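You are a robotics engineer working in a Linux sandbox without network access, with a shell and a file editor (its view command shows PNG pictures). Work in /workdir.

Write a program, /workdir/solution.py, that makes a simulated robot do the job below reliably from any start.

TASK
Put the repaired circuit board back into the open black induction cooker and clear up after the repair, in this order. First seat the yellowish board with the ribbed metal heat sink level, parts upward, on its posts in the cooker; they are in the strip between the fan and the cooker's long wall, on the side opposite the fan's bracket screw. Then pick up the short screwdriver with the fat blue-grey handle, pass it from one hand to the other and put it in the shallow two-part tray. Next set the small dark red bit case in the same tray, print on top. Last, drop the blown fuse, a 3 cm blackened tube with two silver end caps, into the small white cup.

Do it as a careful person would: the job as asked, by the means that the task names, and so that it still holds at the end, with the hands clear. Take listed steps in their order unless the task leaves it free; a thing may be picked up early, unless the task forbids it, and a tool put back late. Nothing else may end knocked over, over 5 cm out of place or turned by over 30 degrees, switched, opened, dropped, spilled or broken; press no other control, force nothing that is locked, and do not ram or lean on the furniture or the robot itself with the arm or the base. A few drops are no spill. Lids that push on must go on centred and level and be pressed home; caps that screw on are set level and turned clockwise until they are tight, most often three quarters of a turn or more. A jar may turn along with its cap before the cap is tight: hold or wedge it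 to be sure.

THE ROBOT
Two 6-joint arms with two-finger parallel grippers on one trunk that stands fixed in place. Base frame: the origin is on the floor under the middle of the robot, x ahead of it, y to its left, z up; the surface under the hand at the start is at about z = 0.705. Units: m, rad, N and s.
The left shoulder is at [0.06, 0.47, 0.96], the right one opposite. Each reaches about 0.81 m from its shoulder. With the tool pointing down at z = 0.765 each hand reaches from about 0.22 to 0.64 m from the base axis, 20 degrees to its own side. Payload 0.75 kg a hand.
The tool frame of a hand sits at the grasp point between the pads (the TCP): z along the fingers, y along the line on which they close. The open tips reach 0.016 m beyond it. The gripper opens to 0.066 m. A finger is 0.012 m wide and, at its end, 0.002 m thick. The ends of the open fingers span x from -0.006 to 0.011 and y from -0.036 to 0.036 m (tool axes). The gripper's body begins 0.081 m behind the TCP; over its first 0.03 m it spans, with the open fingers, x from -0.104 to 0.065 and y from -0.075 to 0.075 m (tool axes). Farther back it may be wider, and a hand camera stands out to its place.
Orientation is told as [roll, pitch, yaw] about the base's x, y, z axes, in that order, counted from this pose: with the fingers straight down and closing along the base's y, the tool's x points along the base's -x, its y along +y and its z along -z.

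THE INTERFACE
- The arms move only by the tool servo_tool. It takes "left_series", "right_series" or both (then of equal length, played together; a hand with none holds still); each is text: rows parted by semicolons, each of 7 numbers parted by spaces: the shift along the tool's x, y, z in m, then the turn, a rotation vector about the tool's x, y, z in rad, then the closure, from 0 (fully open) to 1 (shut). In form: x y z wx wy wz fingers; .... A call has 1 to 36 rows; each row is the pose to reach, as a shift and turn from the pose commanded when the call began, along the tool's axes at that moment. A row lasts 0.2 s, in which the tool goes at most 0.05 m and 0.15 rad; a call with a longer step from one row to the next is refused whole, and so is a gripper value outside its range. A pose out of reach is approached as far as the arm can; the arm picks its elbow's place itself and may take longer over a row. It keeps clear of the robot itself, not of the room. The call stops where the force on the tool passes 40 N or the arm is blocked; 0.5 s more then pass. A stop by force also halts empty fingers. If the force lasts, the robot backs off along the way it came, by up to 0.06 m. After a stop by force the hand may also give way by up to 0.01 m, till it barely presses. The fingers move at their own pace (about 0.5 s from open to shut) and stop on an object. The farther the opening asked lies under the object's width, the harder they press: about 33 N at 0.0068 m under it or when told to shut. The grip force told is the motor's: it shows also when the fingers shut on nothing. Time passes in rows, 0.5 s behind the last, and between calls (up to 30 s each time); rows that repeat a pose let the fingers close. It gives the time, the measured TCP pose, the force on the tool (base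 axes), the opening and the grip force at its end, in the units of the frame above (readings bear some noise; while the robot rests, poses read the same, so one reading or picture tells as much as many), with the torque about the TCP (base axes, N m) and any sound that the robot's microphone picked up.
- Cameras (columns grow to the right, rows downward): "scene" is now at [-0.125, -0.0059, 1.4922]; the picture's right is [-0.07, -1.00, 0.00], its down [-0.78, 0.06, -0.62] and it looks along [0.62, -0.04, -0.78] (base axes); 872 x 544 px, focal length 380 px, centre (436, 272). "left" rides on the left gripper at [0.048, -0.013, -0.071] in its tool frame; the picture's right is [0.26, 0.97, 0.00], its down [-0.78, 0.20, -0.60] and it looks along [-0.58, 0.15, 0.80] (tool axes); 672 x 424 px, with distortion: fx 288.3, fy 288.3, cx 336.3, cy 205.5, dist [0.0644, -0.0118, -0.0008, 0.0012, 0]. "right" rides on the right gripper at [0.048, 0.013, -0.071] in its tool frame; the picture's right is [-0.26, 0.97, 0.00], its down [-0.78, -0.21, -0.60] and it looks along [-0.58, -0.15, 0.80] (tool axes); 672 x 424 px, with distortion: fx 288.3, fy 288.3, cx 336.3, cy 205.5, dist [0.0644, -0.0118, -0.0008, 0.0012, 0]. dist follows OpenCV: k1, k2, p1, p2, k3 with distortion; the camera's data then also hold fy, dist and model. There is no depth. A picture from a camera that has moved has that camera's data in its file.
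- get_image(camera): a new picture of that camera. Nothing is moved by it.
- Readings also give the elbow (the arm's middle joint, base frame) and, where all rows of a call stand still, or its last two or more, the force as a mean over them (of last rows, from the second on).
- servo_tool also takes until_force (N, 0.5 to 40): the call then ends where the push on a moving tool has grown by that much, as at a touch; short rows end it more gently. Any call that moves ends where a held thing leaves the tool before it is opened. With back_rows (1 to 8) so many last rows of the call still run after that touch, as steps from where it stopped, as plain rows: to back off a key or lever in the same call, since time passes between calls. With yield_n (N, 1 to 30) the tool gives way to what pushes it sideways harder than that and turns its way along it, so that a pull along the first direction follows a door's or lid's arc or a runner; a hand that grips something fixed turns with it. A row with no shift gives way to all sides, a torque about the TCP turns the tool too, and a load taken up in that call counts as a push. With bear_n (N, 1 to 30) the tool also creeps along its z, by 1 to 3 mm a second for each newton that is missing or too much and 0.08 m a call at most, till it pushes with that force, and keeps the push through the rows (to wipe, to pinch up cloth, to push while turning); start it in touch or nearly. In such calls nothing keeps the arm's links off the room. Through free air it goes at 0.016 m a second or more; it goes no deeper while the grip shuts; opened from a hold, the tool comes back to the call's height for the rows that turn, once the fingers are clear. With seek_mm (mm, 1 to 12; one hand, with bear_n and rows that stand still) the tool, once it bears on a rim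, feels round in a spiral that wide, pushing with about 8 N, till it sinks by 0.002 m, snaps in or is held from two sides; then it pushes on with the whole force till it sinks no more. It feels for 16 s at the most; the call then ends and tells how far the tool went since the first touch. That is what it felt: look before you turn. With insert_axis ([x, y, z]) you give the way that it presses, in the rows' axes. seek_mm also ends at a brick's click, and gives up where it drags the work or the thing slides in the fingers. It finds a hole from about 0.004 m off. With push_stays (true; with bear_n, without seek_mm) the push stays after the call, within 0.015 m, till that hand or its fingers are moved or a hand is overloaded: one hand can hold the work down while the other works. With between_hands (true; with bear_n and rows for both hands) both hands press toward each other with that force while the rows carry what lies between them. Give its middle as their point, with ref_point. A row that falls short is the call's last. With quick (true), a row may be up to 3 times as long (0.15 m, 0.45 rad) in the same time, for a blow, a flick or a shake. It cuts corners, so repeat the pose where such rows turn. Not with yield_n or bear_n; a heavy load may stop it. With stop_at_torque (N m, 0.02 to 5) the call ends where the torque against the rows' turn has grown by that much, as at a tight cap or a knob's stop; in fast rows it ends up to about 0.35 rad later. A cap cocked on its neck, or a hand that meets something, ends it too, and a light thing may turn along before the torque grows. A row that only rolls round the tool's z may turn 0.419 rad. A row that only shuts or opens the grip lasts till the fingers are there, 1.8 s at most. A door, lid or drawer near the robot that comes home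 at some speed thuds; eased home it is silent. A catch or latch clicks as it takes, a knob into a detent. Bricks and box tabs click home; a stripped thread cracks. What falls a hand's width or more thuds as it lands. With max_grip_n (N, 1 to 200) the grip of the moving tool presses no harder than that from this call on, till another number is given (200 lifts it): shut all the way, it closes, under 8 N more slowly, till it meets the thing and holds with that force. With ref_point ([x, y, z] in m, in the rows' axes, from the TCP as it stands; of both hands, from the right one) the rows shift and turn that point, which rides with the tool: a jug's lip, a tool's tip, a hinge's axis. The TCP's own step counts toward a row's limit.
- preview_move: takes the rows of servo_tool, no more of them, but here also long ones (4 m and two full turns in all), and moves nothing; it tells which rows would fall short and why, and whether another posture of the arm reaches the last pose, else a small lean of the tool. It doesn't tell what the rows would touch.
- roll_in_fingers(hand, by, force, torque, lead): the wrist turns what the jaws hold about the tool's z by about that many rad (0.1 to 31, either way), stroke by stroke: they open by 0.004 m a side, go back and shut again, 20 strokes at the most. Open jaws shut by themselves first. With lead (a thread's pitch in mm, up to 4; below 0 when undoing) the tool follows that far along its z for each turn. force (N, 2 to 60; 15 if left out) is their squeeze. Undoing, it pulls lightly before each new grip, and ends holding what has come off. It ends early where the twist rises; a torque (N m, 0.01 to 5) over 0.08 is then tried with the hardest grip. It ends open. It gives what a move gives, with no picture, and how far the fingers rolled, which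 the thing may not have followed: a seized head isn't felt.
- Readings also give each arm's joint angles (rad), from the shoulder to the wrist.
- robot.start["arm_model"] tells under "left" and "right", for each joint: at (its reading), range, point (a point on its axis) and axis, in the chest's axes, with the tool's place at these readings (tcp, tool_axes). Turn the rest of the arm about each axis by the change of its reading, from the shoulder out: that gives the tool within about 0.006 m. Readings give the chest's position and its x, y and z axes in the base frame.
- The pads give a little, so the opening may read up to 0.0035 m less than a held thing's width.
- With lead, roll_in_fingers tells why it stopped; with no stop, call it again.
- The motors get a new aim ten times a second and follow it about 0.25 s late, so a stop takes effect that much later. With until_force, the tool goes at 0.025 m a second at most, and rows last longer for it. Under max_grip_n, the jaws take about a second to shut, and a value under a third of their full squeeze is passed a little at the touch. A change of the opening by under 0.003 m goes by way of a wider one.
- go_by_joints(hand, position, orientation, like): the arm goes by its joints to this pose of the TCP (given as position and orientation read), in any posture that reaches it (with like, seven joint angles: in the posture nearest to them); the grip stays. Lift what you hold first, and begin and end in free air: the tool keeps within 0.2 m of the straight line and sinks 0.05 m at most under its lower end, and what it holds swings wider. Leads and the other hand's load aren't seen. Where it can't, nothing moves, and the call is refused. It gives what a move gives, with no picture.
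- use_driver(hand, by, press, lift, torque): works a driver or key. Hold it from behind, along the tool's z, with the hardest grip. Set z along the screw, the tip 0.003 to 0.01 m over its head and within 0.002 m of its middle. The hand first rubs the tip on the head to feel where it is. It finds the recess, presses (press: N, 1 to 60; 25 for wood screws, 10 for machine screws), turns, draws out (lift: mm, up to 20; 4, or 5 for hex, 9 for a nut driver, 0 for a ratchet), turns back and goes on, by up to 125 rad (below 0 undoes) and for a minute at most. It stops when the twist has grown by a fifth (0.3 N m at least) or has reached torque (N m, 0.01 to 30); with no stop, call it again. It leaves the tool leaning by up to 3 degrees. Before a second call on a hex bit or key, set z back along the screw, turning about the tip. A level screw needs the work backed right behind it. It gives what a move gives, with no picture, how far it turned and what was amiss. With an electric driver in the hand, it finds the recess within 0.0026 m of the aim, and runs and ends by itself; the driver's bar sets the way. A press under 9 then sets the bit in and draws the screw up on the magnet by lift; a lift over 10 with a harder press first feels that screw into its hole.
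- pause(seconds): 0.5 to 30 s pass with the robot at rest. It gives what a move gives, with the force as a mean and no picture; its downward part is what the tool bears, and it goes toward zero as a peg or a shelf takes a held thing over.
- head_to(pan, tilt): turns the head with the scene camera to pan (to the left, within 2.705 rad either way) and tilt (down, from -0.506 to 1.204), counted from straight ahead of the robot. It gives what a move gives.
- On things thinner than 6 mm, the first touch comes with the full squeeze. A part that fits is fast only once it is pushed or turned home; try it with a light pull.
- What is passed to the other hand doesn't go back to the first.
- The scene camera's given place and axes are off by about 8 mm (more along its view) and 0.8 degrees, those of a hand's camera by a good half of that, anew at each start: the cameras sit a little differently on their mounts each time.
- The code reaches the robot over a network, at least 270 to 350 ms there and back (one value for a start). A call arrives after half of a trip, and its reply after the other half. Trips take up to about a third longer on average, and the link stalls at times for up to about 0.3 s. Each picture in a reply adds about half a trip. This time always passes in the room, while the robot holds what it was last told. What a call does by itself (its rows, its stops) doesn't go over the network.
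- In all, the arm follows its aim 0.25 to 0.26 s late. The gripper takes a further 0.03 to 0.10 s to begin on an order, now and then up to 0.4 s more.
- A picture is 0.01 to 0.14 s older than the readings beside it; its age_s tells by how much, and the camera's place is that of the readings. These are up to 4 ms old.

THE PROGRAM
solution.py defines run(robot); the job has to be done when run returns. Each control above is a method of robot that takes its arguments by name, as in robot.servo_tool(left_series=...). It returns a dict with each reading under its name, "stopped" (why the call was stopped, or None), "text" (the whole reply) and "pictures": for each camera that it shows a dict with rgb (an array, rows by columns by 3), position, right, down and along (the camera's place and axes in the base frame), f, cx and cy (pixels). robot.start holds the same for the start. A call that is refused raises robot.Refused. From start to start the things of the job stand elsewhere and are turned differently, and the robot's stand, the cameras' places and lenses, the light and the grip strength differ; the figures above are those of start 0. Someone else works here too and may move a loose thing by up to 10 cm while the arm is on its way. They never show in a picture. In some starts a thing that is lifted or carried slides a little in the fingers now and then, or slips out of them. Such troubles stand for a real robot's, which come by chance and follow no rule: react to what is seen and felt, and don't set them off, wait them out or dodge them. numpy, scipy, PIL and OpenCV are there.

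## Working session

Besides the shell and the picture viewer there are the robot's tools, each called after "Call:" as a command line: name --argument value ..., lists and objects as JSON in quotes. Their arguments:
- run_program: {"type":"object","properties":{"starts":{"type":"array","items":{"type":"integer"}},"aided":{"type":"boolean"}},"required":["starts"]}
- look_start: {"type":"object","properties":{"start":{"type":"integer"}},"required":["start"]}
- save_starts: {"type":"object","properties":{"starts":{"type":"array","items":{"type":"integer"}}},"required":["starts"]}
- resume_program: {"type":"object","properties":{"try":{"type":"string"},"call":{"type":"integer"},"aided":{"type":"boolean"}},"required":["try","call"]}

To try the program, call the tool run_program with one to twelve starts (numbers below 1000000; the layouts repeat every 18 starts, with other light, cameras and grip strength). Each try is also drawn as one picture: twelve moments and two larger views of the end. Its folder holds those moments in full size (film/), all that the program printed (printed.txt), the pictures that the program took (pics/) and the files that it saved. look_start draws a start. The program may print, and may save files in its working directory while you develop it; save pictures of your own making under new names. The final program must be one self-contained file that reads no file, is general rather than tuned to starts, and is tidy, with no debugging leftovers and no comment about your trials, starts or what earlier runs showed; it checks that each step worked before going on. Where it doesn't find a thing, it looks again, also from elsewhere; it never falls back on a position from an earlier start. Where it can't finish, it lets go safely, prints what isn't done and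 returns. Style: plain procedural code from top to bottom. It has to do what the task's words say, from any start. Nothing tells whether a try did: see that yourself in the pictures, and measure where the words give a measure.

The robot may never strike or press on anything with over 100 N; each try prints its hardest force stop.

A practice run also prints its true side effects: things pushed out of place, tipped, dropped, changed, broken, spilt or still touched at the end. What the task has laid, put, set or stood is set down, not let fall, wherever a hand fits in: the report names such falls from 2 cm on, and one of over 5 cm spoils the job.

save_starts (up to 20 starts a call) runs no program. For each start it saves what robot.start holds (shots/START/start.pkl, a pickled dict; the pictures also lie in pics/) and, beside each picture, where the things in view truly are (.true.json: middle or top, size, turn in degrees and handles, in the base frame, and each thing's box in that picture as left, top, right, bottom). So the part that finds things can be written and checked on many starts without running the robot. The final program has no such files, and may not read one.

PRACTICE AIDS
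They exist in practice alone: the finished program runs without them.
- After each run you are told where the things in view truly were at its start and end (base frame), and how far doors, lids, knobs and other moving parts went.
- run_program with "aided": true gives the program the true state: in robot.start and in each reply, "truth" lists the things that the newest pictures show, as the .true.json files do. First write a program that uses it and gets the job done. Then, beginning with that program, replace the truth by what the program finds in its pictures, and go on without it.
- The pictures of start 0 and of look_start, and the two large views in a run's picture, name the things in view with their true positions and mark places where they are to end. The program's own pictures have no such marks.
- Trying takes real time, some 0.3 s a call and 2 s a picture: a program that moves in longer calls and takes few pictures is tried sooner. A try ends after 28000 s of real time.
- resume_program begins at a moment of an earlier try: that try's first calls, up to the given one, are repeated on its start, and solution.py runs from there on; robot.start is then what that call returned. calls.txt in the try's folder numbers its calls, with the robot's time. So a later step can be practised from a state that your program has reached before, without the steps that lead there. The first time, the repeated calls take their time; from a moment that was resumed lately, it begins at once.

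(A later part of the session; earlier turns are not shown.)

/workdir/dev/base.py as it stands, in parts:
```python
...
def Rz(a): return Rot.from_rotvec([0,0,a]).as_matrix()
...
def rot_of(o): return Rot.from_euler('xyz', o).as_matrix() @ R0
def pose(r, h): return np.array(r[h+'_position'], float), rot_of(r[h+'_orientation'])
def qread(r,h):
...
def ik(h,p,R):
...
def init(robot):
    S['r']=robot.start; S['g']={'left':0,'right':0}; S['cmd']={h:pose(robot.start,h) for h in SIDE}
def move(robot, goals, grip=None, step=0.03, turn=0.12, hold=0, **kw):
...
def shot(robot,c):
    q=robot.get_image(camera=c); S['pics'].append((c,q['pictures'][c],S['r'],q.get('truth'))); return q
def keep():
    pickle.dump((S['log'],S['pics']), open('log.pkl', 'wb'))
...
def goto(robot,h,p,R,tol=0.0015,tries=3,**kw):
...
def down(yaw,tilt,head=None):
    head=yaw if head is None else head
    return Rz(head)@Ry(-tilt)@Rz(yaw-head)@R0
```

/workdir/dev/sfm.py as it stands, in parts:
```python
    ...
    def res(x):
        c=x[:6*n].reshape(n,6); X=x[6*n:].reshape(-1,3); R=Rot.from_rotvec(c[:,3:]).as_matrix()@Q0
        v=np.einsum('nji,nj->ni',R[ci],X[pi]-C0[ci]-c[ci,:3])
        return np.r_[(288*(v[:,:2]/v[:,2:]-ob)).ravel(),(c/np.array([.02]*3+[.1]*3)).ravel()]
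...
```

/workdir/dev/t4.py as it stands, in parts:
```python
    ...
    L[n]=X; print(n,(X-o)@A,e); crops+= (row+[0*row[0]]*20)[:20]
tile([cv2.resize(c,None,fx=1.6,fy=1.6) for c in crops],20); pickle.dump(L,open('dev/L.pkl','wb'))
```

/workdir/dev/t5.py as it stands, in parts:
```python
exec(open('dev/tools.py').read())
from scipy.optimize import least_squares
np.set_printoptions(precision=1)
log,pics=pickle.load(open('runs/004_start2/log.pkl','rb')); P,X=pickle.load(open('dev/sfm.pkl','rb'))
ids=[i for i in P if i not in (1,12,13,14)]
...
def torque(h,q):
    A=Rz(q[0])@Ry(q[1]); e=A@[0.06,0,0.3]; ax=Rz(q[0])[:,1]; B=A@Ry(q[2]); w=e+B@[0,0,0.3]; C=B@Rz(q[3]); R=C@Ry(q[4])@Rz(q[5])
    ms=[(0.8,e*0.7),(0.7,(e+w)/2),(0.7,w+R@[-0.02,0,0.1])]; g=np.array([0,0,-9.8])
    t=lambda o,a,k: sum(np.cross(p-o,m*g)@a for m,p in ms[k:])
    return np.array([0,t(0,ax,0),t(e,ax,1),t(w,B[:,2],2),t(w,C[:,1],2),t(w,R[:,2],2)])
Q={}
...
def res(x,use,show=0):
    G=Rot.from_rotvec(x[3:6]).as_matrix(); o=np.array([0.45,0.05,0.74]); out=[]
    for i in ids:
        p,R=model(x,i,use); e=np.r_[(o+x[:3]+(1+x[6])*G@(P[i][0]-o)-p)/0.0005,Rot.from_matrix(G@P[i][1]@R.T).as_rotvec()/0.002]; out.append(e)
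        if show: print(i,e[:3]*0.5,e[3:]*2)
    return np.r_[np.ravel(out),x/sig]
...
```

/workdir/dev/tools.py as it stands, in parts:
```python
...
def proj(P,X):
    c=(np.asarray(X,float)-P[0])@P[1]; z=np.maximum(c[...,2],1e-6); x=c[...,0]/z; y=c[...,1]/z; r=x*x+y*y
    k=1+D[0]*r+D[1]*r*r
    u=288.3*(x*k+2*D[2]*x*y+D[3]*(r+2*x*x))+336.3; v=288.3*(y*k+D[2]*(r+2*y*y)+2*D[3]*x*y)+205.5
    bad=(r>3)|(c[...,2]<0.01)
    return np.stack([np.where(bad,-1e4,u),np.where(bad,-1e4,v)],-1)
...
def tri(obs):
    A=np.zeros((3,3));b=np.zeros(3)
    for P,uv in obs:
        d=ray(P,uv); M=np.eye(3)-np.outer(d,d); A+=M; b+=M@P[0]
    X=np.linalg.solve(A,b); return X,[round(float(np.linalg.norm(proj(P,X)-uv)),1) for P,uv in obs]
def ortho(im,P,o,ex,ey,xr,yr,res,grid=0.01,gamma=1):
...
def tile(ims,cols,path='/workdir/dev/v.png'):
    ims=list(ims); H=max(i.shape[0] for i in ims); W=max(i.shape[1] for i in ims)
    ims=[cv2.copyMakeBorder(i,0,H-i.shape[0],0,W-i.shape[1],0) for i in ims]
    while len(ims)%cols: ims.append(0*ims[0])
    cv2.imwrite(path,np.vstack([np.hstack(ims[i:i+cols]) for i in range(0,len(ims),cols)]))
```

```bash
cd /workdir; cat >> dev/t5.py <<'E'
print('-----')
for i in ids:
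    if pics[i][0]=='right': print(i,np.round(Q[i],2).tolist(),np.round(torque('right',Q[i]),2).tolist())
sig=np.r_[[.05]*3,[.1]*3,.05,np.tile(np.r_[[.04]*6,[.02]*3,[.06]*3,[.01]*3,[.04]*3,[.03]*6,[.01]*3,[.005]*3],2)]
for use in [(0,0,0),(1,0,0),(1,1,0)]:
    s=least_squares(res,np.zeros(67),args=(use,),x_scale=sig); e=s.fun[:6*len(ids)].reshape(-1,6)
    print(use,round(s.cost),e[:,:3].std()*0.5,e[:,3:].std()*2); print(1000*s.x[:7]); print(1000*s.x[7:].reshape(2,-1)[:,:24])
res(s.x,use,1)
E
python3 dev/t5.py | sed -n '/-----/,$p' | head -32
```

```text
-----
7 [0.88, 0.62, 1.29, -0.0, 1.24, 0.88] [0.0, 7.28, 3.0, 0.1, 0.08, -0.0]
8 [0.93, 0.73, 0.9, -0.02, 1.4, 0.63] [0.0, 7.98, 3.26, 0.09, 0.18, 0.01]
9 [0.85, 0.74, 1.14, -0.05, 1.03, 0.17] [0.0, 7.96, 3.24, 0.04, 0.29, -0.0]
10 [0.85, 0.78, 1.21, -0.03, 0.97, 1.32] [0.0, 7.85, 3.0, 0.14, 0.17, 0.02]
11 [0.85, 0.84, 1.17, -0.06, 0.84, 0.57] [0.0, 8.17, 3.12, 0.09, 0.31, 0.02]
15 [0.79, 0.65, 1.35, -0.01, 1.05, -1.21] [0.0, 7.34, 2.92, -0.11, 0.11, -0.01]
16 [1.09, 0.79, 1.02, -0.13, 1.06, 0.24] [0.0, 8.21, 3.32, 0.1, 0.31, -0.01]
17 [1.03, 0.72, 1.25, -0.08, 0.99, 0.77] [0.0, 7.74, 3.07, 0.12, 0.22, 0.01]
(0, 0, 0) 483 1.110197102980419 5.808403324446343
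[ -1.7  -6.2   6.3 -10.2  -9.1   6.4  -4. ]
[[ -9.3  -1.   -4.8   0.3   6.1  -0.8   0.7  -3.4  -8.6  -5.  -10.2  -0.4   0.   -0.    0.    0.    0.   -0.    0.   -0.    0.    0.    0.   -0. ]
 [ 17.4  -8.1  18.2 -63.9  26.6   6.   -6.1  -3.7   3.   25.8  19.5  14.4   0.    0.    0.    0.    0.    0.    0.    0.    0.    0.    0.    0. ]]
(1, 0, 0) 386 1.0291304551474552 4.968314731820865
[ -2.6  -8.2   7.4 -11.4 -11.8   3.7  -4.3]
[[-13.4  -4.4   1.2   1.2   5.8  -1.3   0.8  -3.5  -8.2  -5.2 -10.   -1.6   0.    0.2  -2.4   1.6   2.6  -0.6   0.    0.    0.    0.    0.   -0. ]
 [ 19.9 -41.9 -27.  -69.6  23.8   7.2  -8.6  -3.3   9.1  25.    4.4  16.8  -0.    1.6  20.  108.7  83.3  16.4   0.    0.    0.    0.    0.    0. ]]
(1, 1, 0) 337 1.1464176190386772 3.8449461405258445
[ -2.   -8.4   8.3 -12.8 -12.8   4.8  -4.1]
[[ -12.9   -3.3    0.5    0.9    6.2   -1.5    0.9   -3.6   -8.3   -5.1   -9.5   -2.     0.     0.2   -2.6    1.2    8.     0.4    0.    -1.9    0.3   -0.3   -1.6    0.2]
 [  19.1  -24.3  -21.4  -73.    51.4    6.3   -9.    -3.7    8.1   27.6    2.    14.8    0.     1.2   21.5 -129.3   90.5    0.4   -0.   -13.7  -12.    31.9  -27.8    3. ]]
7 [-0.6  2.2  1.2] [-8.9  3.  -2.9]
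8 [-0.1 -0.1  1.7] [ 2.2  2.2 -3.4]
9 [ 1.4 -3.2  1.3] [5.5 9.4 1.5]
10 [ 1.   3.8 -1.5] [-11.8  -8.5  -1.6]
11 [ 0.4 -1.5 -1.2] [ 5.1 -4.4  4. ]
15 [-4.3  2.3 -0.7] [ -0.4 -14.8   2.5]
16 [ 2.2 -3.3 -0.1] [6.6 9.4 2.7]
17 [ 0.   0.3 -0.8] [-0.8  2.7  0.2]
18 [-0.2  0.3  0.1] [-1.   1.3 -0.1]
19 [0.2 0.3 0.1] [-0.1  2.3 -0.4]
20 [ 0.2 -0.2 -0. ] [0.5 2.1 0.2]
```

```bash
cd /workdir; cat dev/base.py > solution.py; cat >> solution.py <<'E'
def run(robot):
    init(robot)
    b=[t for t in robot.start['truth'] if t['name']=='cooker circuit board'][0]['centre']; off=np.array([b[0]-0.446,b[1]+0.029,0])
    robot.head_to(pan=0,tilt=0.95)
    move(robot, {'left': ([0.25,0.35,0.98], rot_of([0,0,0])), 'right': ([0.25,-0.33,0.96], rot_of([0,0,0]))})
    shot(robot,'scene')
    def tour(h,L):
        for p,y,t,hd in L:
            p=np.array(p)+off
            while True:
                q=ik(h,p,down(y,t,hd))
                if q is not None and q[2]>0.6 and q[1]<1.1: break
                t+=0.05
                if t>0.8: break
            if t>0.8: continue
            goto(robot,h,p,down(y,t,hd),tries=1); shot(robot,h)
    tour('right',[([0.28,-0.2,0.9],0,-0.2,0),([0.30,-0.1,0.95],0.7,-0.2,0.7),([0.30,0.0,0.95],0.9,0,0.7),([0.30,0.0,0.88],0.2,0,0.7),([0.33,-0.05,0.86],-0.6,0,0.7),([0.35,-0.05,0.85],-1.2,0,0.7),([0.36,-0.04,0.83],-0.3,0.1,0.7),
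       ([0.42,-0.03,0.83],0.1,0.1,0.7),([0.43,-0.04,0.83],0.7,0,0.7),([0.43,-0.05,0.83],1.2,0,0.7),([0.42,-0.06,0.84],1.7,0,0.7),([0.40,-0.05,0.85],2.2,0,0.7),([0.40,-0.03,0.85],2.8,0,0.7),([0.36,-0.05,0.87],2.0,0.2,0.7),([0.33,0.0,0.87],1.57,0.2,1.57),([0.33,0.02,0.87],1.57,0.5,1.57),([0.33,0.05,0.87],0.8,0.5,1.57),([0.33,0.05,0.87],0,0.6,1.57),([0.33,0.05,0.87],0,1.0,1.57),([0.33,-0.05,0.87],0,0.3,1.57),
       ([0.33,-0.15,0.83],0.8,0,0.7),([0.36,-0.2,0.80],0.3,0.2,0.3),([0.42,-0.21,0.79],0,0.3,0),([0.33,-0.21,0.79],-0.6,0,0)])
    goto(robot,'right',[0.25,-0.3,0.9],down(0,0),tries=1)
    tour('left',[([0.30,0.2,0.98],-0.7,-0.2,-0.7),([0.33,0.1,0.93],-1.1,0,-0.7),([0.33,0.06,0.86],-1.57,0,-0.7),([0.40,0.04,0.84],-1.0,0,-0.7),([0.44,0.03,0.83],-1.5,0,-0.7),([0.46,0.03,0.83],-2.1,0,-0.7),([0.44,0.04,0.84],-2.8,0,-0.7),([0.42,0.1,0.87],-2.2,0,-0.7),([0.42,0.05,0.83],-0.4,0,-0.7),([0.38,0.08,0.85],0.4,0,-0.7),([0.36,0.14,0.85],1.2,0,-0.7),
       ([0.37,0.19,0.80],1.57,0,0),([0.37,0.19,0.80],0.5,0,0),([0.37,0.2,0.80],-0.5,0,0),([0.37,0.18,0.80],-1.57,0,0),([0.35,0.12,0.87],-1.57,0.3,-1.57),([0.33,0.08,0.87],-0.8,0.5,-1.57),([0.33,0.08,0.87],0,0.6,-1.57),([0.33,0.08,0.87],0,1.0,-1.57),([0.40,0.15,0.87],0,0.3,0),([0.52,0.18,0.84],-0.3,0.2,-0.3),([0.57,0.19,0.83],-0.7,0.2,-0.5)])
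    keep()
E
sed -i 's/if t>0.8: break/if t>1.1: break/; s/if t>0.8: continue/if t>1.1: continue/' solution.py
```

```text
(no output)
```

Call:
run_program --starts '[14,1,13]' --aided true

```text
start 14: the program ran to its end; ended at 124 s after 96 calls; force stops 0; side effects: none; picture: runs/005_start14/film.png
truly, at the start (base frame, m): cooker circuit board middle [0.446, -0.029, 0.756], turned -116.0 degrees; cooker's board posts top [0.491, 0.015, 0.715], turned -88.0 degrees; stubby screwdriver middle [0.371, 0.218, 0.717], turned -90.0 degrees; sorting tray middle [0.48, -0.205, 0.716], turned 87.0 degrees; dark red bit case middle [0.318, -0.2, 0.713], turned -21.0 degrees; blackened fuse middle [0.38, 0.139, 0.716], turned -90.0 degrees; parts washing cup middle [0.591, 0.16, 0.73], turned 85.0 degrees; lamp shade middle [0.605, -0.242, 1.047], turned to -0.0 degrees (shut -25.0, open 25.0); red tester lead middle [0.426, -0.312, 0.734]; black tester lead middle [0.411, -0.323, 0.731]; red-tipped tester probe middle [0.338, -0.123, 0.716], turned 3.0 degrees; fan bracket screw middle [0.317, 0.023, 0.729], turned -88.0 degrees; black-tipped tester probe middle [0.336, -0.11, 0.716], turned 3.0 degrees; fan motor middle [0.289, -0.319, 0.726], turned -70.0 degrees; round steel tube middle [0.443, -0.344, 0.716], turned -2.0 degrees; induction cooker base middle [0.398, 0.084, 0.725], turned -88.0 degrees
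truly, at the end (base frame, m): cooker circuit board middle [0.446, -0.029, 0.756], turned -116.0 degrees; stubby screwdriver middle [0.371, 0.218, 0.717], turned -90.0 degrees; sorting tray middle [0.48, -0.205, 0.716], turned 87.0 degrees; dark red bit case middle [0.318, -0.2, 0.713], turned -21.0 degrees; parts washing cup middle [0.591, 0.16, 0.73], turned 85.0 degrees; long bolt middle [0.7, 0.179, 0.798], turned 166.0 degrees; cement resistor middle [0.705, 0.189, 0.797], turned 161.0 degrees; power transistor middle [0.705, 0.169, 0.802], turned -6.0 degrees; long bolt middle [0.712, 0.196, 0.798], turned -21.0 degrees; long bolt middle [0.715, 0.152, 0.815], turned -165.0 degrees; stiff wire offcut middle [0.561, 0.096, 0.707], turned -90.0 degrees; film capacitor middle [0.722, 0.15, 0.807], turned 18.0 degrees; bridge rectifier middle [0.734, 0.154, 0.801], turned -48.0 degrees; relay middle [0.731, 0.146, 0.791], turned -87.0 degrees; white rag middle [0.607, 0.071, 0.711]; film capacitor middle [0.745, 0.146, 0.806], turned 145.0 degrees
truly, parts that move: lamp shade turns from -25 (shut) to 25 (open) degrees: -0 at the start, -0 to -0 on the way, -0 at the end; cooker fan rotor turns from 0 (shut) to 360 (open) degrees: -0 at the start, -0 to -0 on the way, -0 at the end; torch switch slides from 0 (shut) to 5 (open) mm: 0 at the start, 0 to 0 on the way, 0 at the end; digital multimeter dial turns from 0 (shut) to 135 (open) degrees: -0 at the start, -0 to -0 on the way, -0 at the end
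right goto 1 [ 0.7  1.9 -0.5]
right goto 1 [ 0.6 -0.3 -1.8]
right goto 1 [-1.  -1.2 -2. ]
right goto 1 [ 0.6 -1.  -1.1]
right goto 1 [-0.7 -0.5 -6.2]
right goto 1 [ 0.5 -0.3  2. ]
right goto 1 [ 0.7 -0.7  0. ]
right goto 1 [ 0.5 -0.5  0.4]
right goto 1 [ 0.4  0.9 -0.3]
right goto 1 [-0.6 -0.4 -4. ]
right goto 1 [ 1.6 -0.5  0.3]
right goto 1 [-0.8 -2.3 -0.9]
right goto 1 [0.3 0.5 0. ]
right goto 1 [-0.3  0.1  2.3]
right goto 1 [ 1.3 -0.9  0. ]
right goto 1 [ 0.2 -1.  -0.1]
right goto 1 [ 1.1 -0.7 -0.4]
right goto 1 [ 0.5 -0.6 -0.5]
right goto 1 [3.1 0.1 5.8]
right goto 1 [-0.4  0.5 -0.4]
right goto 1 [-1.   0.9  0.1]
right goto 1 [-0.7 -1.1  1.8]
right goto 1 [0.1 3.  2.9]
right goto 1 [-0.4  0.8 -0.2]
right goto 1 [ 0.9 -0.6  1.9]
left goto 1 [-1.5  1.6  1. ]
left goto 1 [ 2.1 -0.2 -0.8]
left goto 1 [ 2.1 -0.5 -0.1]
left goto 1 [-0.8  0.5 -1.4]
left goto 1 [-0.7  0.3 -0.9]
left goto 1 [ 1.5 -0.3 -0.1]
left goto 1 [-2.2  1.1 -9.7]
left goto 1 [0.4 0.1 0.2]
left goto 1 [0.  0.1 0. ]
left goto 1 [ 0.4 -0.5 -0.2]
left goto 1 [-0.4 -0.8  2.1]
left goto 1 [-1.   0.2  1. ]
left goto 1 [ 0.2 -0.2 -0.3]
left goto 1 [ 0.9 -2.1  2.2]
left goto 1 [-0.5 -0.9 -0.3]
left goto 1 [-0.3  2.2  0.2]
left goto 1 [0.4 0.6 0.8]
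left goto 1 [ 0.4 -0.2 -0.1]
left goto 1 [-0.3  0.3  0.1]
left goto 1 [-2.4  0.4 -1.6]
left goto 1 [-2.5 -1.  -2.5]
left goto 1 [-0.1  0.1 -0.2]

start 1: the program ran to its end; ended at 128 s after 96 calls; force stops 0; side effects: none; picture: runs/005_start1/film.png
truly, at the start (base frame, m): cooker circuit board middle [0.446, 0.021, 0.756], turned -116.0 degrees; stubby screwdriver middle [0.371, 0.268, 0.717], turned -90.0 degrees; sorting tray middle [0.509, -0.167, 0.716], turned 93.0 degrees; dark red bit case middle [0.379, -0.203, 0.713], turned -87.0 degrees; blackened fuse middle [0.38, 0.189, 0.716], turned -90.0 degrees; parts washing cup middle [0.593, 0.222, 0.73], turned 4.0 degrees; red-tipped tester probe middle [0.338, -0.073, 0.716], turned 3.0 degrees; black-tipped tester probe middle [0.336, -0.06, 0.716], turned 3.0 degrees; lamp shade middle [0.605, -0.192, 1.047], turned to -0.0 degrees (shut -25.0, open 25.0); flat steel bar middle [0.312, -0.072, 0.708], turned -178.0 degrees; fan bracket screw middle [0.317, 0.073, 0.729], turned -88.0 degrees; cooker fan rotor middle [0.381, 0.066, 0.718], turned to -0.0 degrees (shut 0.0, open 360.0); red tester lead middle [0.426, -0.262, 0.734]; black tester lead middle [0.411, -0.273, 0.731]; fan motor middle [0.289, -0.269, 0.726], turned -70.0 degrees; induction cooker base middle [0.398, 0.134, 0.725], turned -88.0 degrees
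truly, at the end (base frame, m): cooker circuit board middle [0.446, 0.021, 0.756], turned -116.0 degrees; cooker's board posts top [0.491, 0.065, 0.715], turned -88.0 degrees; stubby screwdriver middle [0.371, 0.268, 0.717], turned -90.0 degrees; sorting tray middle [0.509, -0.167, 0.716], turned 93.0 degrees; dark red bit case middle [0.379, -0.203, 0.713], turned -87.0 degrees; parts washing cup middle [0.593, 0.222, 0.73], turned 4.0 degrees; long bolt middle [0.7, 0.229, 0.798], turned 166.0 degrees; cement resistor middle [0.705, 0.239, 0.797], turned 161.0 degrees; power transistor middle [0.705, 0.219, 0.802], turned -6.0 degrees; long bolt middle [0.712, 0.246, 0.798], turned -21.0 degrees; long bolt middle [0.715, 0.202, 0.815], turned -165.0 degrees; stiff wire offcut middle [0.561, 0.146, 0.707], turned -90.0 degrees; film capacitor middle [0.722, 0.2, 0.807], turned 18.0 degrees; bridge rectifier middle [0.734, 0.204, 0.801], turned -48.0 degrees; relay middle [0.731, 0.196, 0.791], turned -87.0 degrees; white rag middle [0.607, 0.121, 0.711]
truly, parts that move: lamp shade turns from -25 (shut) to 25 (open) degrees: -0 at the start, -0 to -0 on the way, -0 at the end; cooker fan rotor turns from 0 (shut) to 360 (open) degrees: -0 at the start, -0 to -0 on the way, -0 at the end; torch switch slides from 0 (shut) to 5 (open) mm: 0 at the start, 0 to 0 on the way, 0 at the end; digital multimeter dial turns from 0 (shut) to 135 (open) degrees: -0 at the start, -0 to -0 on the way, -0 at the end
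right goto 1 [-0.8  0.1  1.4]
right goto 1 [ 0.   0.  -1.3]
right goto 1 [-0.5  0.3  0.1]
right goto 1 [ 0.6  1.  -2.1]
right goto 1 [ 0.  -1.2 -8.7]
right goto 1 [0.  0.  2.5]
right goto 1 [ 0.7 -0.9 -0.4]
right goto 1 [-0.2  0.5  0.9]
right goto 1 [-1.5 -1.5 -7.9]
right goto 1 [1.8 2.2 9.3]
right goto 1 [-0.7 -1.  -4.8]
right goto 1 [-0.9 -0.7 -2.3]
right goto 1 [ 2.9  3.8 23. ]
right goto 1 [-0.3  0.3  2.4]
right goto 1 [ 1.  -0.7  6.8]
right goto 1 [-0.1 -0.6  0. ]
right goto 1 [ 1.7 -0.9  1. ]
right goto 1 [-1.1 -0.4 -1.8]
right goto 1 [ 1.3 -0.7  1.1]
right goto 1 [-1.   1.6  2.5]
right goto 1 [-0.8 -1.7  0. ]
right goto 1 [-0.1 -0.4  2. ]
right goto 1 [0.  3.2 3.8]
right goto 1 [-2.3  3.1  0.3]
right goto 1 [0.8 0.3 2.4]
left goto 1 [-0.2  0.7  1.1]
left goto 1 [ 1.1  0.1 -0.2]
left goto 1 [ 0.4  0.  -0.7]
left goto 1 [-0.6  0.2 -0.7]
left goto 1 [ 0.6  0.6 -1.2]
left goto 1 [ 0.3 -0.7 -1.1]
left goto 1 [-0.9 -0.1 -8.9]
left goto 1 [-0.6 -0.  -0.3]
left goto 1 [0.1 0.1 1. ]
left goto 1 [-0.8  0.8  1.1]
left goto 1 [-0.6 -0.1  2.4]
left goto 1 [-1.  -1.7  1.1]
left goto 1 [-1.4  2.2 -2.3]
left goto 1 [ 1.1 -1.2  1.4]
left goto 1 [ 0.1 -2.3  0.8]
left goto 1 [-0.2  0.5 -0.1]
left goto 1 [0.9 0.3 0.2]
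left goto 1 [0.3 0.  0.7]
left goto 1 [-0.5  0.   0.5]
left goto 1 [ 2.2 -3.1 16. ]
left goto 1 [-1.4 -0.3 -0.6]
left goto 1 [-0.6 -0.4 -2.1]

start 13: the program ran to its end; ended at 127 s after 96 calls; force stops 0; side effects: none; picture: runs/005_start13/film.png
truly, at the start (base frame, m): cooker circuit board middle [0.446, 0.021, 0.756], turned -116.0 degrees; stubby screwdriver middle [0.371, 0.268, 0.717], turned -90.0 degrees; sorting tray middle [0.459, -0.177, 0.716], turned -1.0 degrees; dark red bit case middle [0.282, -0.162, 0.713], turned 91.0 degrees; blackened fuse middle [0.38, 0.189, 0.716], turned -90.0 degrees; parts washing cup middle [0.59, 0.24, 0.73], turned -90.0 degrees; lamp shade middle [0.605, -0.192, 1.047], turned to -0.0 degrees (shut -25.0, open 25.0); red-tipped tester probe middle [0.338, -0.073, 0.716], turned 3.0 degrees; black-tipped tester probe middle [0.336, -0.06, 0.716], turned 3.0 degrees; flat steel bar middle [0.312, -0.072, 0.708], turned -178.0 degrees; induction cooker base middle [0.398, 0.134, 0.725], turned -88.0 degrees; digital multimeter dial middle [0.453, 0.367, 0.743], turned to -0.0 degrees (shut 0.0, open 135.0); cooker fan rotor middle [0.381, 0.066, 0.718], turned to -0.0 degrees (shut 0.0, open 360.0); red tester lead middle [0.426, -0.262, 0.734]; fan motor middle [0.289, -0.269, 0.726], turned -70.0 degrees; black tester lead middle [0.411, -0.273, 0.731]
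truly, at the end (base frame, m): cooker circuit board middle [0.446, 0.021, 0.756], turned -116.0 degrees; cooker's board posts top [0.491, 0.065, 0.715], turned -88.0 degrees; stubby screwdriver middle [0.371, 0.268, 0.717], turned -90.0 degrees; sorting tray middle [0.459, -0.177, 0.716], turned -1.0 degrees; dark red bit case middle [0.282, -0.162, 0.713], turned 91.0 degrees; blackened fuse middle [0.38, 0.189, 0.716], turned -90.0 degrees; parts washing cup middle [0.59, 0.24, 0.73], turned -90.0 degrees; long bolt middle [0.7, 0.229, 0.798], turned 166.0 degrees; cement resistor middle [0.705, 0.239, 0.797], turned 161.0 degrees; power transistor middle [0.705, 0.219, 0.802], turned -6.0 degrees; long bolt middle [0.712, 0.246, 0.798], turned -21.0 degrees; long bolt middle [0.715, 0.202, 0.815], turned -165.0 degrees; stiff wire offcut middle [0.561, 0.146, 0.707], turned -90.0 degrees; film capacitor middle [0.722, 0.2, 0.807], turned 18.0 degrees; bridge rectifier middle [0.734, 0.204, 0.801], turned -48.0 degrees; relay middle [0.731, 0.196, 0.791], turned -87.0 degrees
truly, parts that move: lamp shade turns from -25 (shut) to 25 (open) degrees: -0 at the start, -0 to -0 on the way, -0 at the end; digital multimeter dial turns from 0 (shut) to 135 (open) degrees: -0 at the start, -0 to -0 on the way, -0 at the end; cooker fan rotor turns from 0 (shut) to 360 (open) degrees: -0 at the start, -0 to -0 on the way, -0 at the end; torch switch slides from 0 (shut) to 5 (open) mm: 0 at the start, 0 to 0 on the way, 0 at the end
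right goto 1 [-0.7 -0.6  0.4]
right goto 1 [-0.8 -0.1 -1.2]
right goto 1 [ 0.3  1.1 -0.9]
right goto 1 [ 1.1  0.4 -1.2]
right goto 1 [-0.4 -0.9 -6.4]
right goto 1 [-0.4  0.4 -0.4]
right goto 1 [ 0.   0.5 -0.5]
right goto 1 [0.8 0.6 2.6]
right goto 1 [-0.5 -0.4 -6.9]
right goto 1 [-0.1  0.1  0.1]
right goto 1 [ 0.7 -0.6 -2.4]
right goto 1 [-1.3 -1.5 -2.2]
right goto 1 [-0.2  0.5  2.1]
right goto 1 [ 0.6 -0.6  3.3]
right goto 1 [-1.  -1.9  0.6]
right goto 1 [ 0.7 -0.8  0.5]
right goto 1 [ 2.5 -2.  -0.8]
right goto 1 [ 0.2 -0.2 -0.2]
right goto 1 [ 2.1 -1.3  0.9]
right goto 1 [-0.5  1.2  1. ]
right goto 1 [-1.2  0.7  1. ]
right goto 1 [-1.6 -0.5  1.6]
right goto 1 [0.2 2.5 2.5]
right goto 1 [-1.8  2.2  0.4]
right goto 1 [1.5 1.3 1.4]
left goto 1 [-1.6  0.3 -0.7]
left goto 1 [ 2.2 -0.6 -0.3]
left goto 1 [ 2.  -0.1 -0.3]
left goto 1 [-1.9  1.9 -1.6]
left goto 1 [ 0.2 -1.1 -0.3]
left goto 1 [ 0.1  0.5 -1. ]
left goto 1 [ 0.6  1.2 -7.2]
left goto 1 [-0.1 -0.5  0.4]
left goto 1 [ 1.7 -0.5  0.1]
left goto 1 [ 0.8 -0.8  0.8]
left goto 1 [-0.8 -0.1  1.9]
left goto 1 [-1.2 -0.7  2. ]
left goto 1 [ 0.7  0.2 -0.6]
left goto 1 [-0.1 -0.2  1.2]
left goto 1 [-1.  -0.6 -0.4]
left goto 1 [ 0.5  2.7 -0.5]
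left goto 1 [0.2 0.7 1. ]
left goto 1 [-0.1  0.1  0.5]
left goto 1 [ 0.6 -0.5  1.3]
left goto 1 [ 1.  -3.4 13.2]
left goto 1 [-3.6  1.2 -3.4]
left goto 1 [-1.7 -0.2 -3.1]
```

```bash
cd /workdir; sed -i "s/    print(h,'goto'.*/    S.setdefault('err',[]).append((h,k+1,e))/" dev/base.py; cat > dev/sfm2.py <<'E'
exec(open('dev/tools.py').read())
import scipy.sparse as sp, scipy.sparse.linalg as spl, os
runs={'runs/005_start14':(0,0),'runs/005_start1':(0,.05),'runs/005_start13':(0,.05),'runs/004_start2':(.05,0)}
I=[]
for r,o in runs.items():
    log,pics=pickle.load(open(r+'/log.pkl','rb'))
    for i,(c,p,rd,tr) in enumerate(pics):
        if c=='scene' or (r.endswith('t2') and (i<7 or i in (12,13,14) or i>33)): continue
        I.append(dict(run=r,i=i,h=c,rgb=p['rgb'],off=np.r_[o,0],read=pose(rd,c),P0=(np.array(p['position'])-np.r_[o,0],Rot.from_matrix(np.c_[p['right'],p['down'],p['along']]).as_matrix()),moved=r.endswith('t2') and i>11))
sift=cv2.SIFT_create(1500,contrastThreshold=0.015)
for a in I:
    g=(255*(cv2.cvtColor(a['rgb'],cv2.COLOR_RGB2GRAY)/255.)**0.6).astype(np.uint8)
    k,d=sift.detectAndCompute(g,None); a['d']=np.sqrt(d/d.sum(1,keepdims=True)); a['uv']=np.array([x.pt for x in k])-0.25; a['n']=cv2.undistortPoints(a['uv'][:,None],K,D)[:,0]
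M={}
for i,a in enumerate(I):
    for j in range(i+1,len(I)):
        b=I[j]; s=a['d']@b['d'].T; k=s.argmax(1); ar=np.arange(len(k)); s1=s[ar,k].copy(); back=s.argmax(0); s[ar,k]=0; s2=s.max(1)
        ok=((1-s1)<0.62*(1-s2))&(back[k]==ar)&(np.linalg.norm(a['uv']-b['uv'][k],axis=1)>3)
        if ok.sum()>=8: M[i,j]=np.c_[ar[ok],k[ok]]
print(len(I),len(M),flush=True)
C=np.array([a['P0'][0] for a in I]); R=np.array([a['P0'][1] for a in I]); C0=C.copy(); R0_=R.copy()
def tri_many(ci,n,pi,N):
    d=np.einsum('nij,nj->ni',R[ci],np.c_[n,np.ones(len(n))]); d/=np.linalg.norm(d,axis=1)[:,None]; Mm=np.eye(3)-d[:,:,None]*d[:,None]
    A=np.zeros((N,3,3));b=np.zeros((N,3)); np.add.at(A,pi,Mm); np.add.at(b,pi,np.einsum('nij,nj->ni',Mm,C[ci]))
    return np.linalg.solve(A+1e-9*np.eye(3),b[...,None])[...,0]
def errs(ci,n,X):
    v=np.einsum('nji,nj->ni',R[ci],X-C[ci]); return np.where(v[:,2]>0.04,288*np.linalg.norm(v[:,:2]/v[:,2:]-n,axis=1),1e3)
for thr in (22,10,4,2,1.2):
    par={}
    def find(x):
        while par.setdefault(x,x)!=x: par[x]=par.setdefault(par[x],par[x]); x=par[x]
        return x
    for (i,j),m in M.items():
        a,b=I[i],I[j]; N=len(m); ci=np.r_[[i]*N,[j]*N]; n=np.r_[a['n'][m[:,0]],b['n'][m[:,1]]]; pi=np.r_[:N,:N]
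        X=tri_many(ci,n,pi,N); e=errs(ci,n,X[pi]).reshape(2,-1).max(0)
        ok=(e<thr)&(X[:,2]>0.66)&(X[:,2]<0.95)&(X[:,0]>0.15)&(X[:,0]<1.0)
        if a['moved']!=b['moved']: ok&=~((abs(X[:,0]-0.44)<0.11)&(abs(X[:,1]+0.04)<0.12)&(X[:,2]>0.72))
        if a['run']!=b['run']: ok&=~((X[:,1]<-0.13)&(X[:,0]<0.62))
        m=m[ok]
        if thr>5:
            if len(m)<10: continue
            E,inl=cv2.findEssentialMat(a['n'][m[:,0]],b['n'][m[:,1]],np.eye(3),cv2.RANSAC,0.99,1.0/288); m=m[inl.ravel()>0]
            if len(m)<9: continue
        elif len(m)<4: continue
        for x,y in m: par[find((i,int(x)))]=find((j,int(y)))
    T={}
    for x in list(par): T.setdefault(find(x),[]).append(x)
    T=[t for t in T.values() if len(t)>=4 and len({i for i,k in t})>=0.9*len(t)]
    ci=np.array([i for t in T for i,k in t]); pi=np.array([j for j,t in enumerate(T) for o in t]); ob=np.array([I[i]['n'][k] for t in T for i,k in t])
    X=tri_many(ci,ob,pi,len(T)); e=errs(ci,ob,X[pi]); good=(e<3*thr)&(X[pi,2]>0.66)&(X[pi,2]<0.95); good&=np.bincount(pi,good)[pi]>=3
    ci,pi,ob=ci[good],pi[good],ob[good]; n=len(I); N=len(ci)
    for it in range(14):
        w_=X[pi]-C[ci]; v=np.einsum('nji,nj->ni',R[ci],w_); r=288*(v[:,:2]/v[:,2:]-ob)
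        Jp=np.zeros((N,2,3)); Jp[:,0,0]=Jp[:,1,1]=288/v[:,2]; Jp[:,:,2]=-288*v[:,:2]/v[:,2:]**2; JX=Jp@R[ci].transpose(0,2,1)
        Jr=np.cross(JX,w_[:,None]); s=max(0.4,thr*0.6**it); w=np.sqrt(1/(1+(r**2).sum(1)/s**2))*(v[:,2]>0.03)
        vals=np.concatenate([-JX,Jr,JX],2)*w[:,None,None]; cols=np.c_[6*ci[:,None]+np.arange(6),6*n+3*pi[:,None]+np.arange(3)]
        J=sp.csr_matrix((vals.ravel(),np.repeat(cols[:,None],2,1).ravel(),np.arange(0,18*N+1,9)),shape=(2*N,6*n+3*len(X)))
        pr=np.r_[np.tile(1/np.array([.04]*3+[.2]*3)**2,n),np.ones(3*len(X))*10]; dev=np.r_[np.c_[C-C0,Rot.from_matrix(R@R0_.transpose(0,2,1)).as_rotvec()].ravel(),np.zeros(3*len(X))]
        H=(J.T@J+sp.diags(pr)).tocsr(); g=J.T@(r*w[:,None]).ravel()+pr*dev
        A_=H[:6*n,:6*n].toarray(); B=H[:6*n,6*n:]; Dm=H[6*n:,6*n:].tobsr((3,3)); Di=sp.bsr_matrix((np.linalg.inv(Dm.data),Dm.indices,Dm.indptr)).tocsr()
        dc=np.linalg.solve(A_-(B@Di@B.T).toarray(),g[:6*n]-B@(Di@g[6*n:])); dx=Di@(g[6*n:]-B.T@dc); dc=dc.reshape(-1,6)
        C=C-dc[:,:3]; R=Rot.from_rotvec(-dc[:,3:]).as_matrix()@R; X=X-dx.reshape(-1,3)
    cnt=np.bincount(ci,np.linalg.norm(r,axis=1)<1,minlength=n).astype(int)
    print(thr,len(T),np.median(abs(r)),cnt.min(),np.median(cnt),flush=True)
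desc=np.array([I[i]['d'][k] for t in T for i,k in t])[good]; inl=np.linalg.norm(r,axis=1)<1
pickle.dump((desc[inl],X[pi][inl],pi[inl]),open('dev/map0.pkl','wb'))
for j,a in enumerate(I): a['P']=(C[j],R[j]); a['cnt']=cnt[j]; del a['d'],a['uv'],a['n']
print(cnt); pickle.dump(I,open('dev/I0.pkl','wb'))
E
time python3 dev/sfm2.py
```

```text
162 13035
22 3764 0.2529889896272053 2 142.5
10 4594 0.2508044799494053 2 171.0
4 4935 0.26508423448034435 7 158.0
2 4960 0.2451880968922322 9 170.5
1.2 4931 0.2266115388722354 8 178.5
[ 18 165 250 286 139  89 200 234 223 254 299 348 146 264 320 245 351 329 358 250  72  45  34   9 159 285 191 218 176 196 203 114 177 301 269 190 227 115 113 129 201 225 195 220  68  50  36 187 276
 305 140  92 198 241 237 305 265 301 146 289 318 282 334 294 360 287  96  61  31  23 134 222 147 148 138 169 171  89 122 262 177 137 167 101  87 104 179 217 215 190 116  63  21 147 215 263 118  67
 159 209 192 222 241 271 105 246 248 161 251 257 243 218  63  39  35   8 186 273 193 202 187 242 228 116 177 283 223 173 214 129 123 148 282 265 271 228 108  69 109 229 211 125 131  62 209 103 127
 209 175 105  59  42 119 142 119  78 109 175 178  86 103  65]
real	5m38.626s
user	8m30.905s
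sys	0m4.141s
```

```bash
cd /workdir; cat > dev/t6.py <<'E'
exec(open('dev/tools.py').read())
I=pickle.load(open('dev/I0.pkl','rb')); L0=pickle.load(open('dev/L.pkl','rb'))
Pold,_=pickle.load(open('dev/sfm.pkl','rb'))
A=Rz(np.radians(2)); o=np.array([0.398,0.084,0.735]); rad={'fan':0.0135,'screw':0.004}; L={}
def blob(a,X,r):
    uv=proj(a['P'],X)
    if not(12<uv[0]<660 and 12<uv[1]<412): return
    v=a['P'][0]-X
    if v[2]/np.linalg.norm(v)<0.5: return
    res=r/12; im=ortho(a['rgb'],a['P'],X,[1,0,0],[0,1,0],(-24*res,24.5*res),(-24.5*res,24*res),res,0)
    g=im.astype(float).min(2); yy,xx=np.mgrid[-24:25,-24:25]; rr=np.hypot(xx,yy)
    fg=np.percentile(g[rr<12],70); bg=np.median(g[(rr>17)&(rr<20)])
    if fg<1.6*bg+10: return
    w=np.clip((g-bg)/(fg-bg)*3-1,0,1)*(rr<18); m=cv2.morphologyEx(w,cv2.MORPH_CLOSE,cv2.getStructuringElement(cv2.MORPH_ELLIPSE,(13,13)))
    if m.sum()<200: return
    return proj(a['P'],X+np.array([(m*xx).sum(),-(m*yy).sum(),0])/m.sum()*res)
for n,X in L0.items():
    X=tri([(a['P'],proj(Pold[a['i']],X)) for a in I if a['run'].endswith('t2') and 0<proj(Pold[a['i']],X)[0]<672 and 0<proj(Pold[a['i']],X)[1]<424])[0]
    for it in range(5):
        obs=[(a['P'],blob(a,X,rad.get(n,0.0045))) for a in I if a['cnt']>50]; obs=[b for b in obs if b[1] is not None]; X,e=tri(obs)
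        for k in range(3): X,e=tri([a for a in obs if np.linalg.norm(proj(a[0],X)-a[1])<max(0.6,2*np.median(e))])
    L[n]=X; print(n,1000*(X-o)@A,len(e),np.median(e))
B=np.array([L[n] for n in ('FL','FM','FR','NR','NM','NL')]); c=B.mean(0); nz=np.linalg.svd(B-c)[2][2]; nz*=np.sign(nz[2]); print(nz,1000*(B-c)@nz)
ey=L['FL']-L['FR']+L['NL']-L['NR']; ey-=nz*(ey@nz); ey/=np.linalg.norm(ey); F=np.c_[np.cross(ey,nz),ey,nz]; c=np.mean([L[n] for n in ('FL','FR','NR','NL')],0)
for n in L: print(n,1000*(L[n]-c)@F)
for a in I: a['P']=((a['P'][0]-c)@F,F.T@a['P'][1])
pickle.dump(I,open('dev/I1.pkl','wb')); d,X,pi=pickle.load(open('dev/map0.pkl','rb')); X=(X-c)@F; pickle.dump((d,X,pi),open('dev/map1.pkl','wb'))
t=X[(X[:,1]<-0.2)|(X[:,0]>0.15)][:,2]; print(np.histogram(1000*t,np.arange(-40,-20,1)))
def mosaic(o,xr,yr,res,minc=0.8,grid=0.02,gamma=0.6,sel=lambda a:True):
    st=[]
    for a in I:
        if a['cnt']<50 or a['moved'] or not sel(a): continue
        m=np.ones((424,672,3),np.uint8)*255; cv2.fillPoly(m,[np.array([[0,120],[255,105],[265,150],[120,424],[0,424]] if a['h']=='left' else [[672,105],[415,105],[410,150],[560,424],[672,424]])],(0,0,0)); cv2.fillPoly(m,[np.array([[410,170],[440,155],[672,270],[672,424],[460,424]] if a['h']=='left' else [[265,170],[240,155],[0,260],[0,424],[215,424]])],(0,0,0))
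        im=ortho(a['rgb'],a['P'],o,[1,0,0],[0,1,0],xr,yr,res,0).astype(np.float32); mm=ortho(m,a['P'],o,[1,0,0],[0,1,0],xr,yr,res,0)[...,0]>250
        xs=np.arange(xr[0],xr[1],res); ys=np.arange(yr[1],yr[0],-res); v=a['P'][0]-o; cs=v[2]/np.sqrt((xs[None]-v[0])**2+(ys[:,None]-v[1])**2+v[2]**2)
        w=mm*cs**8/(v[2]/cs)**3; st=[st[0]+im*w[...,None],st[1]+w] if st else [im*w[...,None],w]
    out=(255*(st[0]/(st[1][...,None]+1e-9)/255)**gamma).astype(np.uint8)
    for g in np.arange(np.ceil(xr[0]/grid-1e-6),xr[1]/grid)*grid:
        c=int(round((g-xr[0])/res)); cv2.putText(out,'%d'%round(g*1000),(c-10,12),0,0.4,(0,255,255),1)
        for g2 in np.arange(np.ceil(yr[0]/grid-1e-6),yr[1]/grid)*grid:
            r=int(round((yr[1]-g2)/res)); cv2.drawMarker(out,(c,r),(0,255,0),cv2.MARKER_CROSS,4); cv2.putText(out,'%d'%round(g2*1000),(2,r+4),0,0.4,(0,255,255),1)
    return out
tile([mosaic(np.array([0,0,z]),(-0.17,0.17),(-0.21,0.21),0.0004) for z in (0.009,-0.022)],2)
E
python3 dev/t6.py
```

```text
FL [124.5613 166.5805   0.9875] 39 0.2
FM [125.9309  19.0926   1.3444] 72 0.2
FR [ 125.9675 -172.2611    1.9538] 53 0.1
NR [-116.8457 -169.4735   -1.4281] 41 0.4
NM [-119.5712    7.8853   -1.7939] 24 0.25
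NL [-116.9996  165.3006   -1.8743] 16 0.1
LM [ -3.2997 162.2448  -0.4504] 40 0.2
fan [-19.854  -69.1798  -2.1388] 46 0.2
screw [-83.3049 -60.3788  -1.4237] 49 0.3
[-0.0129  0.0016  0.9999] [-0.091  -0.0597  0.1496 -0.0978 -0.0581  0.157 ]
FL [120.7901 168.762   -0.1204]
FM [121.8186  21.2709  -0.0892]
FR [ 121.4147 -170.0832    0.1201]
NR [-121.4147 -166.7263   -0.1272]
NM [-123.7292   10.6388   -0.0876]
NL [-120.7901  168.0475    0.1275]
LM [ -7.0887 164.7254   0.0801]
fan [-24.2055 -66.6561  -1.8781]
screw [-87.6211 -57.7097  -0.3272]
(array([ 14,  26,  29,  37,  93, 211, 198, 122,  70,  80,  79, 142,  98,  68,  82, 102,  63, 160, 116]), array([-40, -39, -38, -37, -36, -35, -34, -33, -32, -31, -30, -29, -28, -27, -26, -25, -24, -23, -22, -21]))
```

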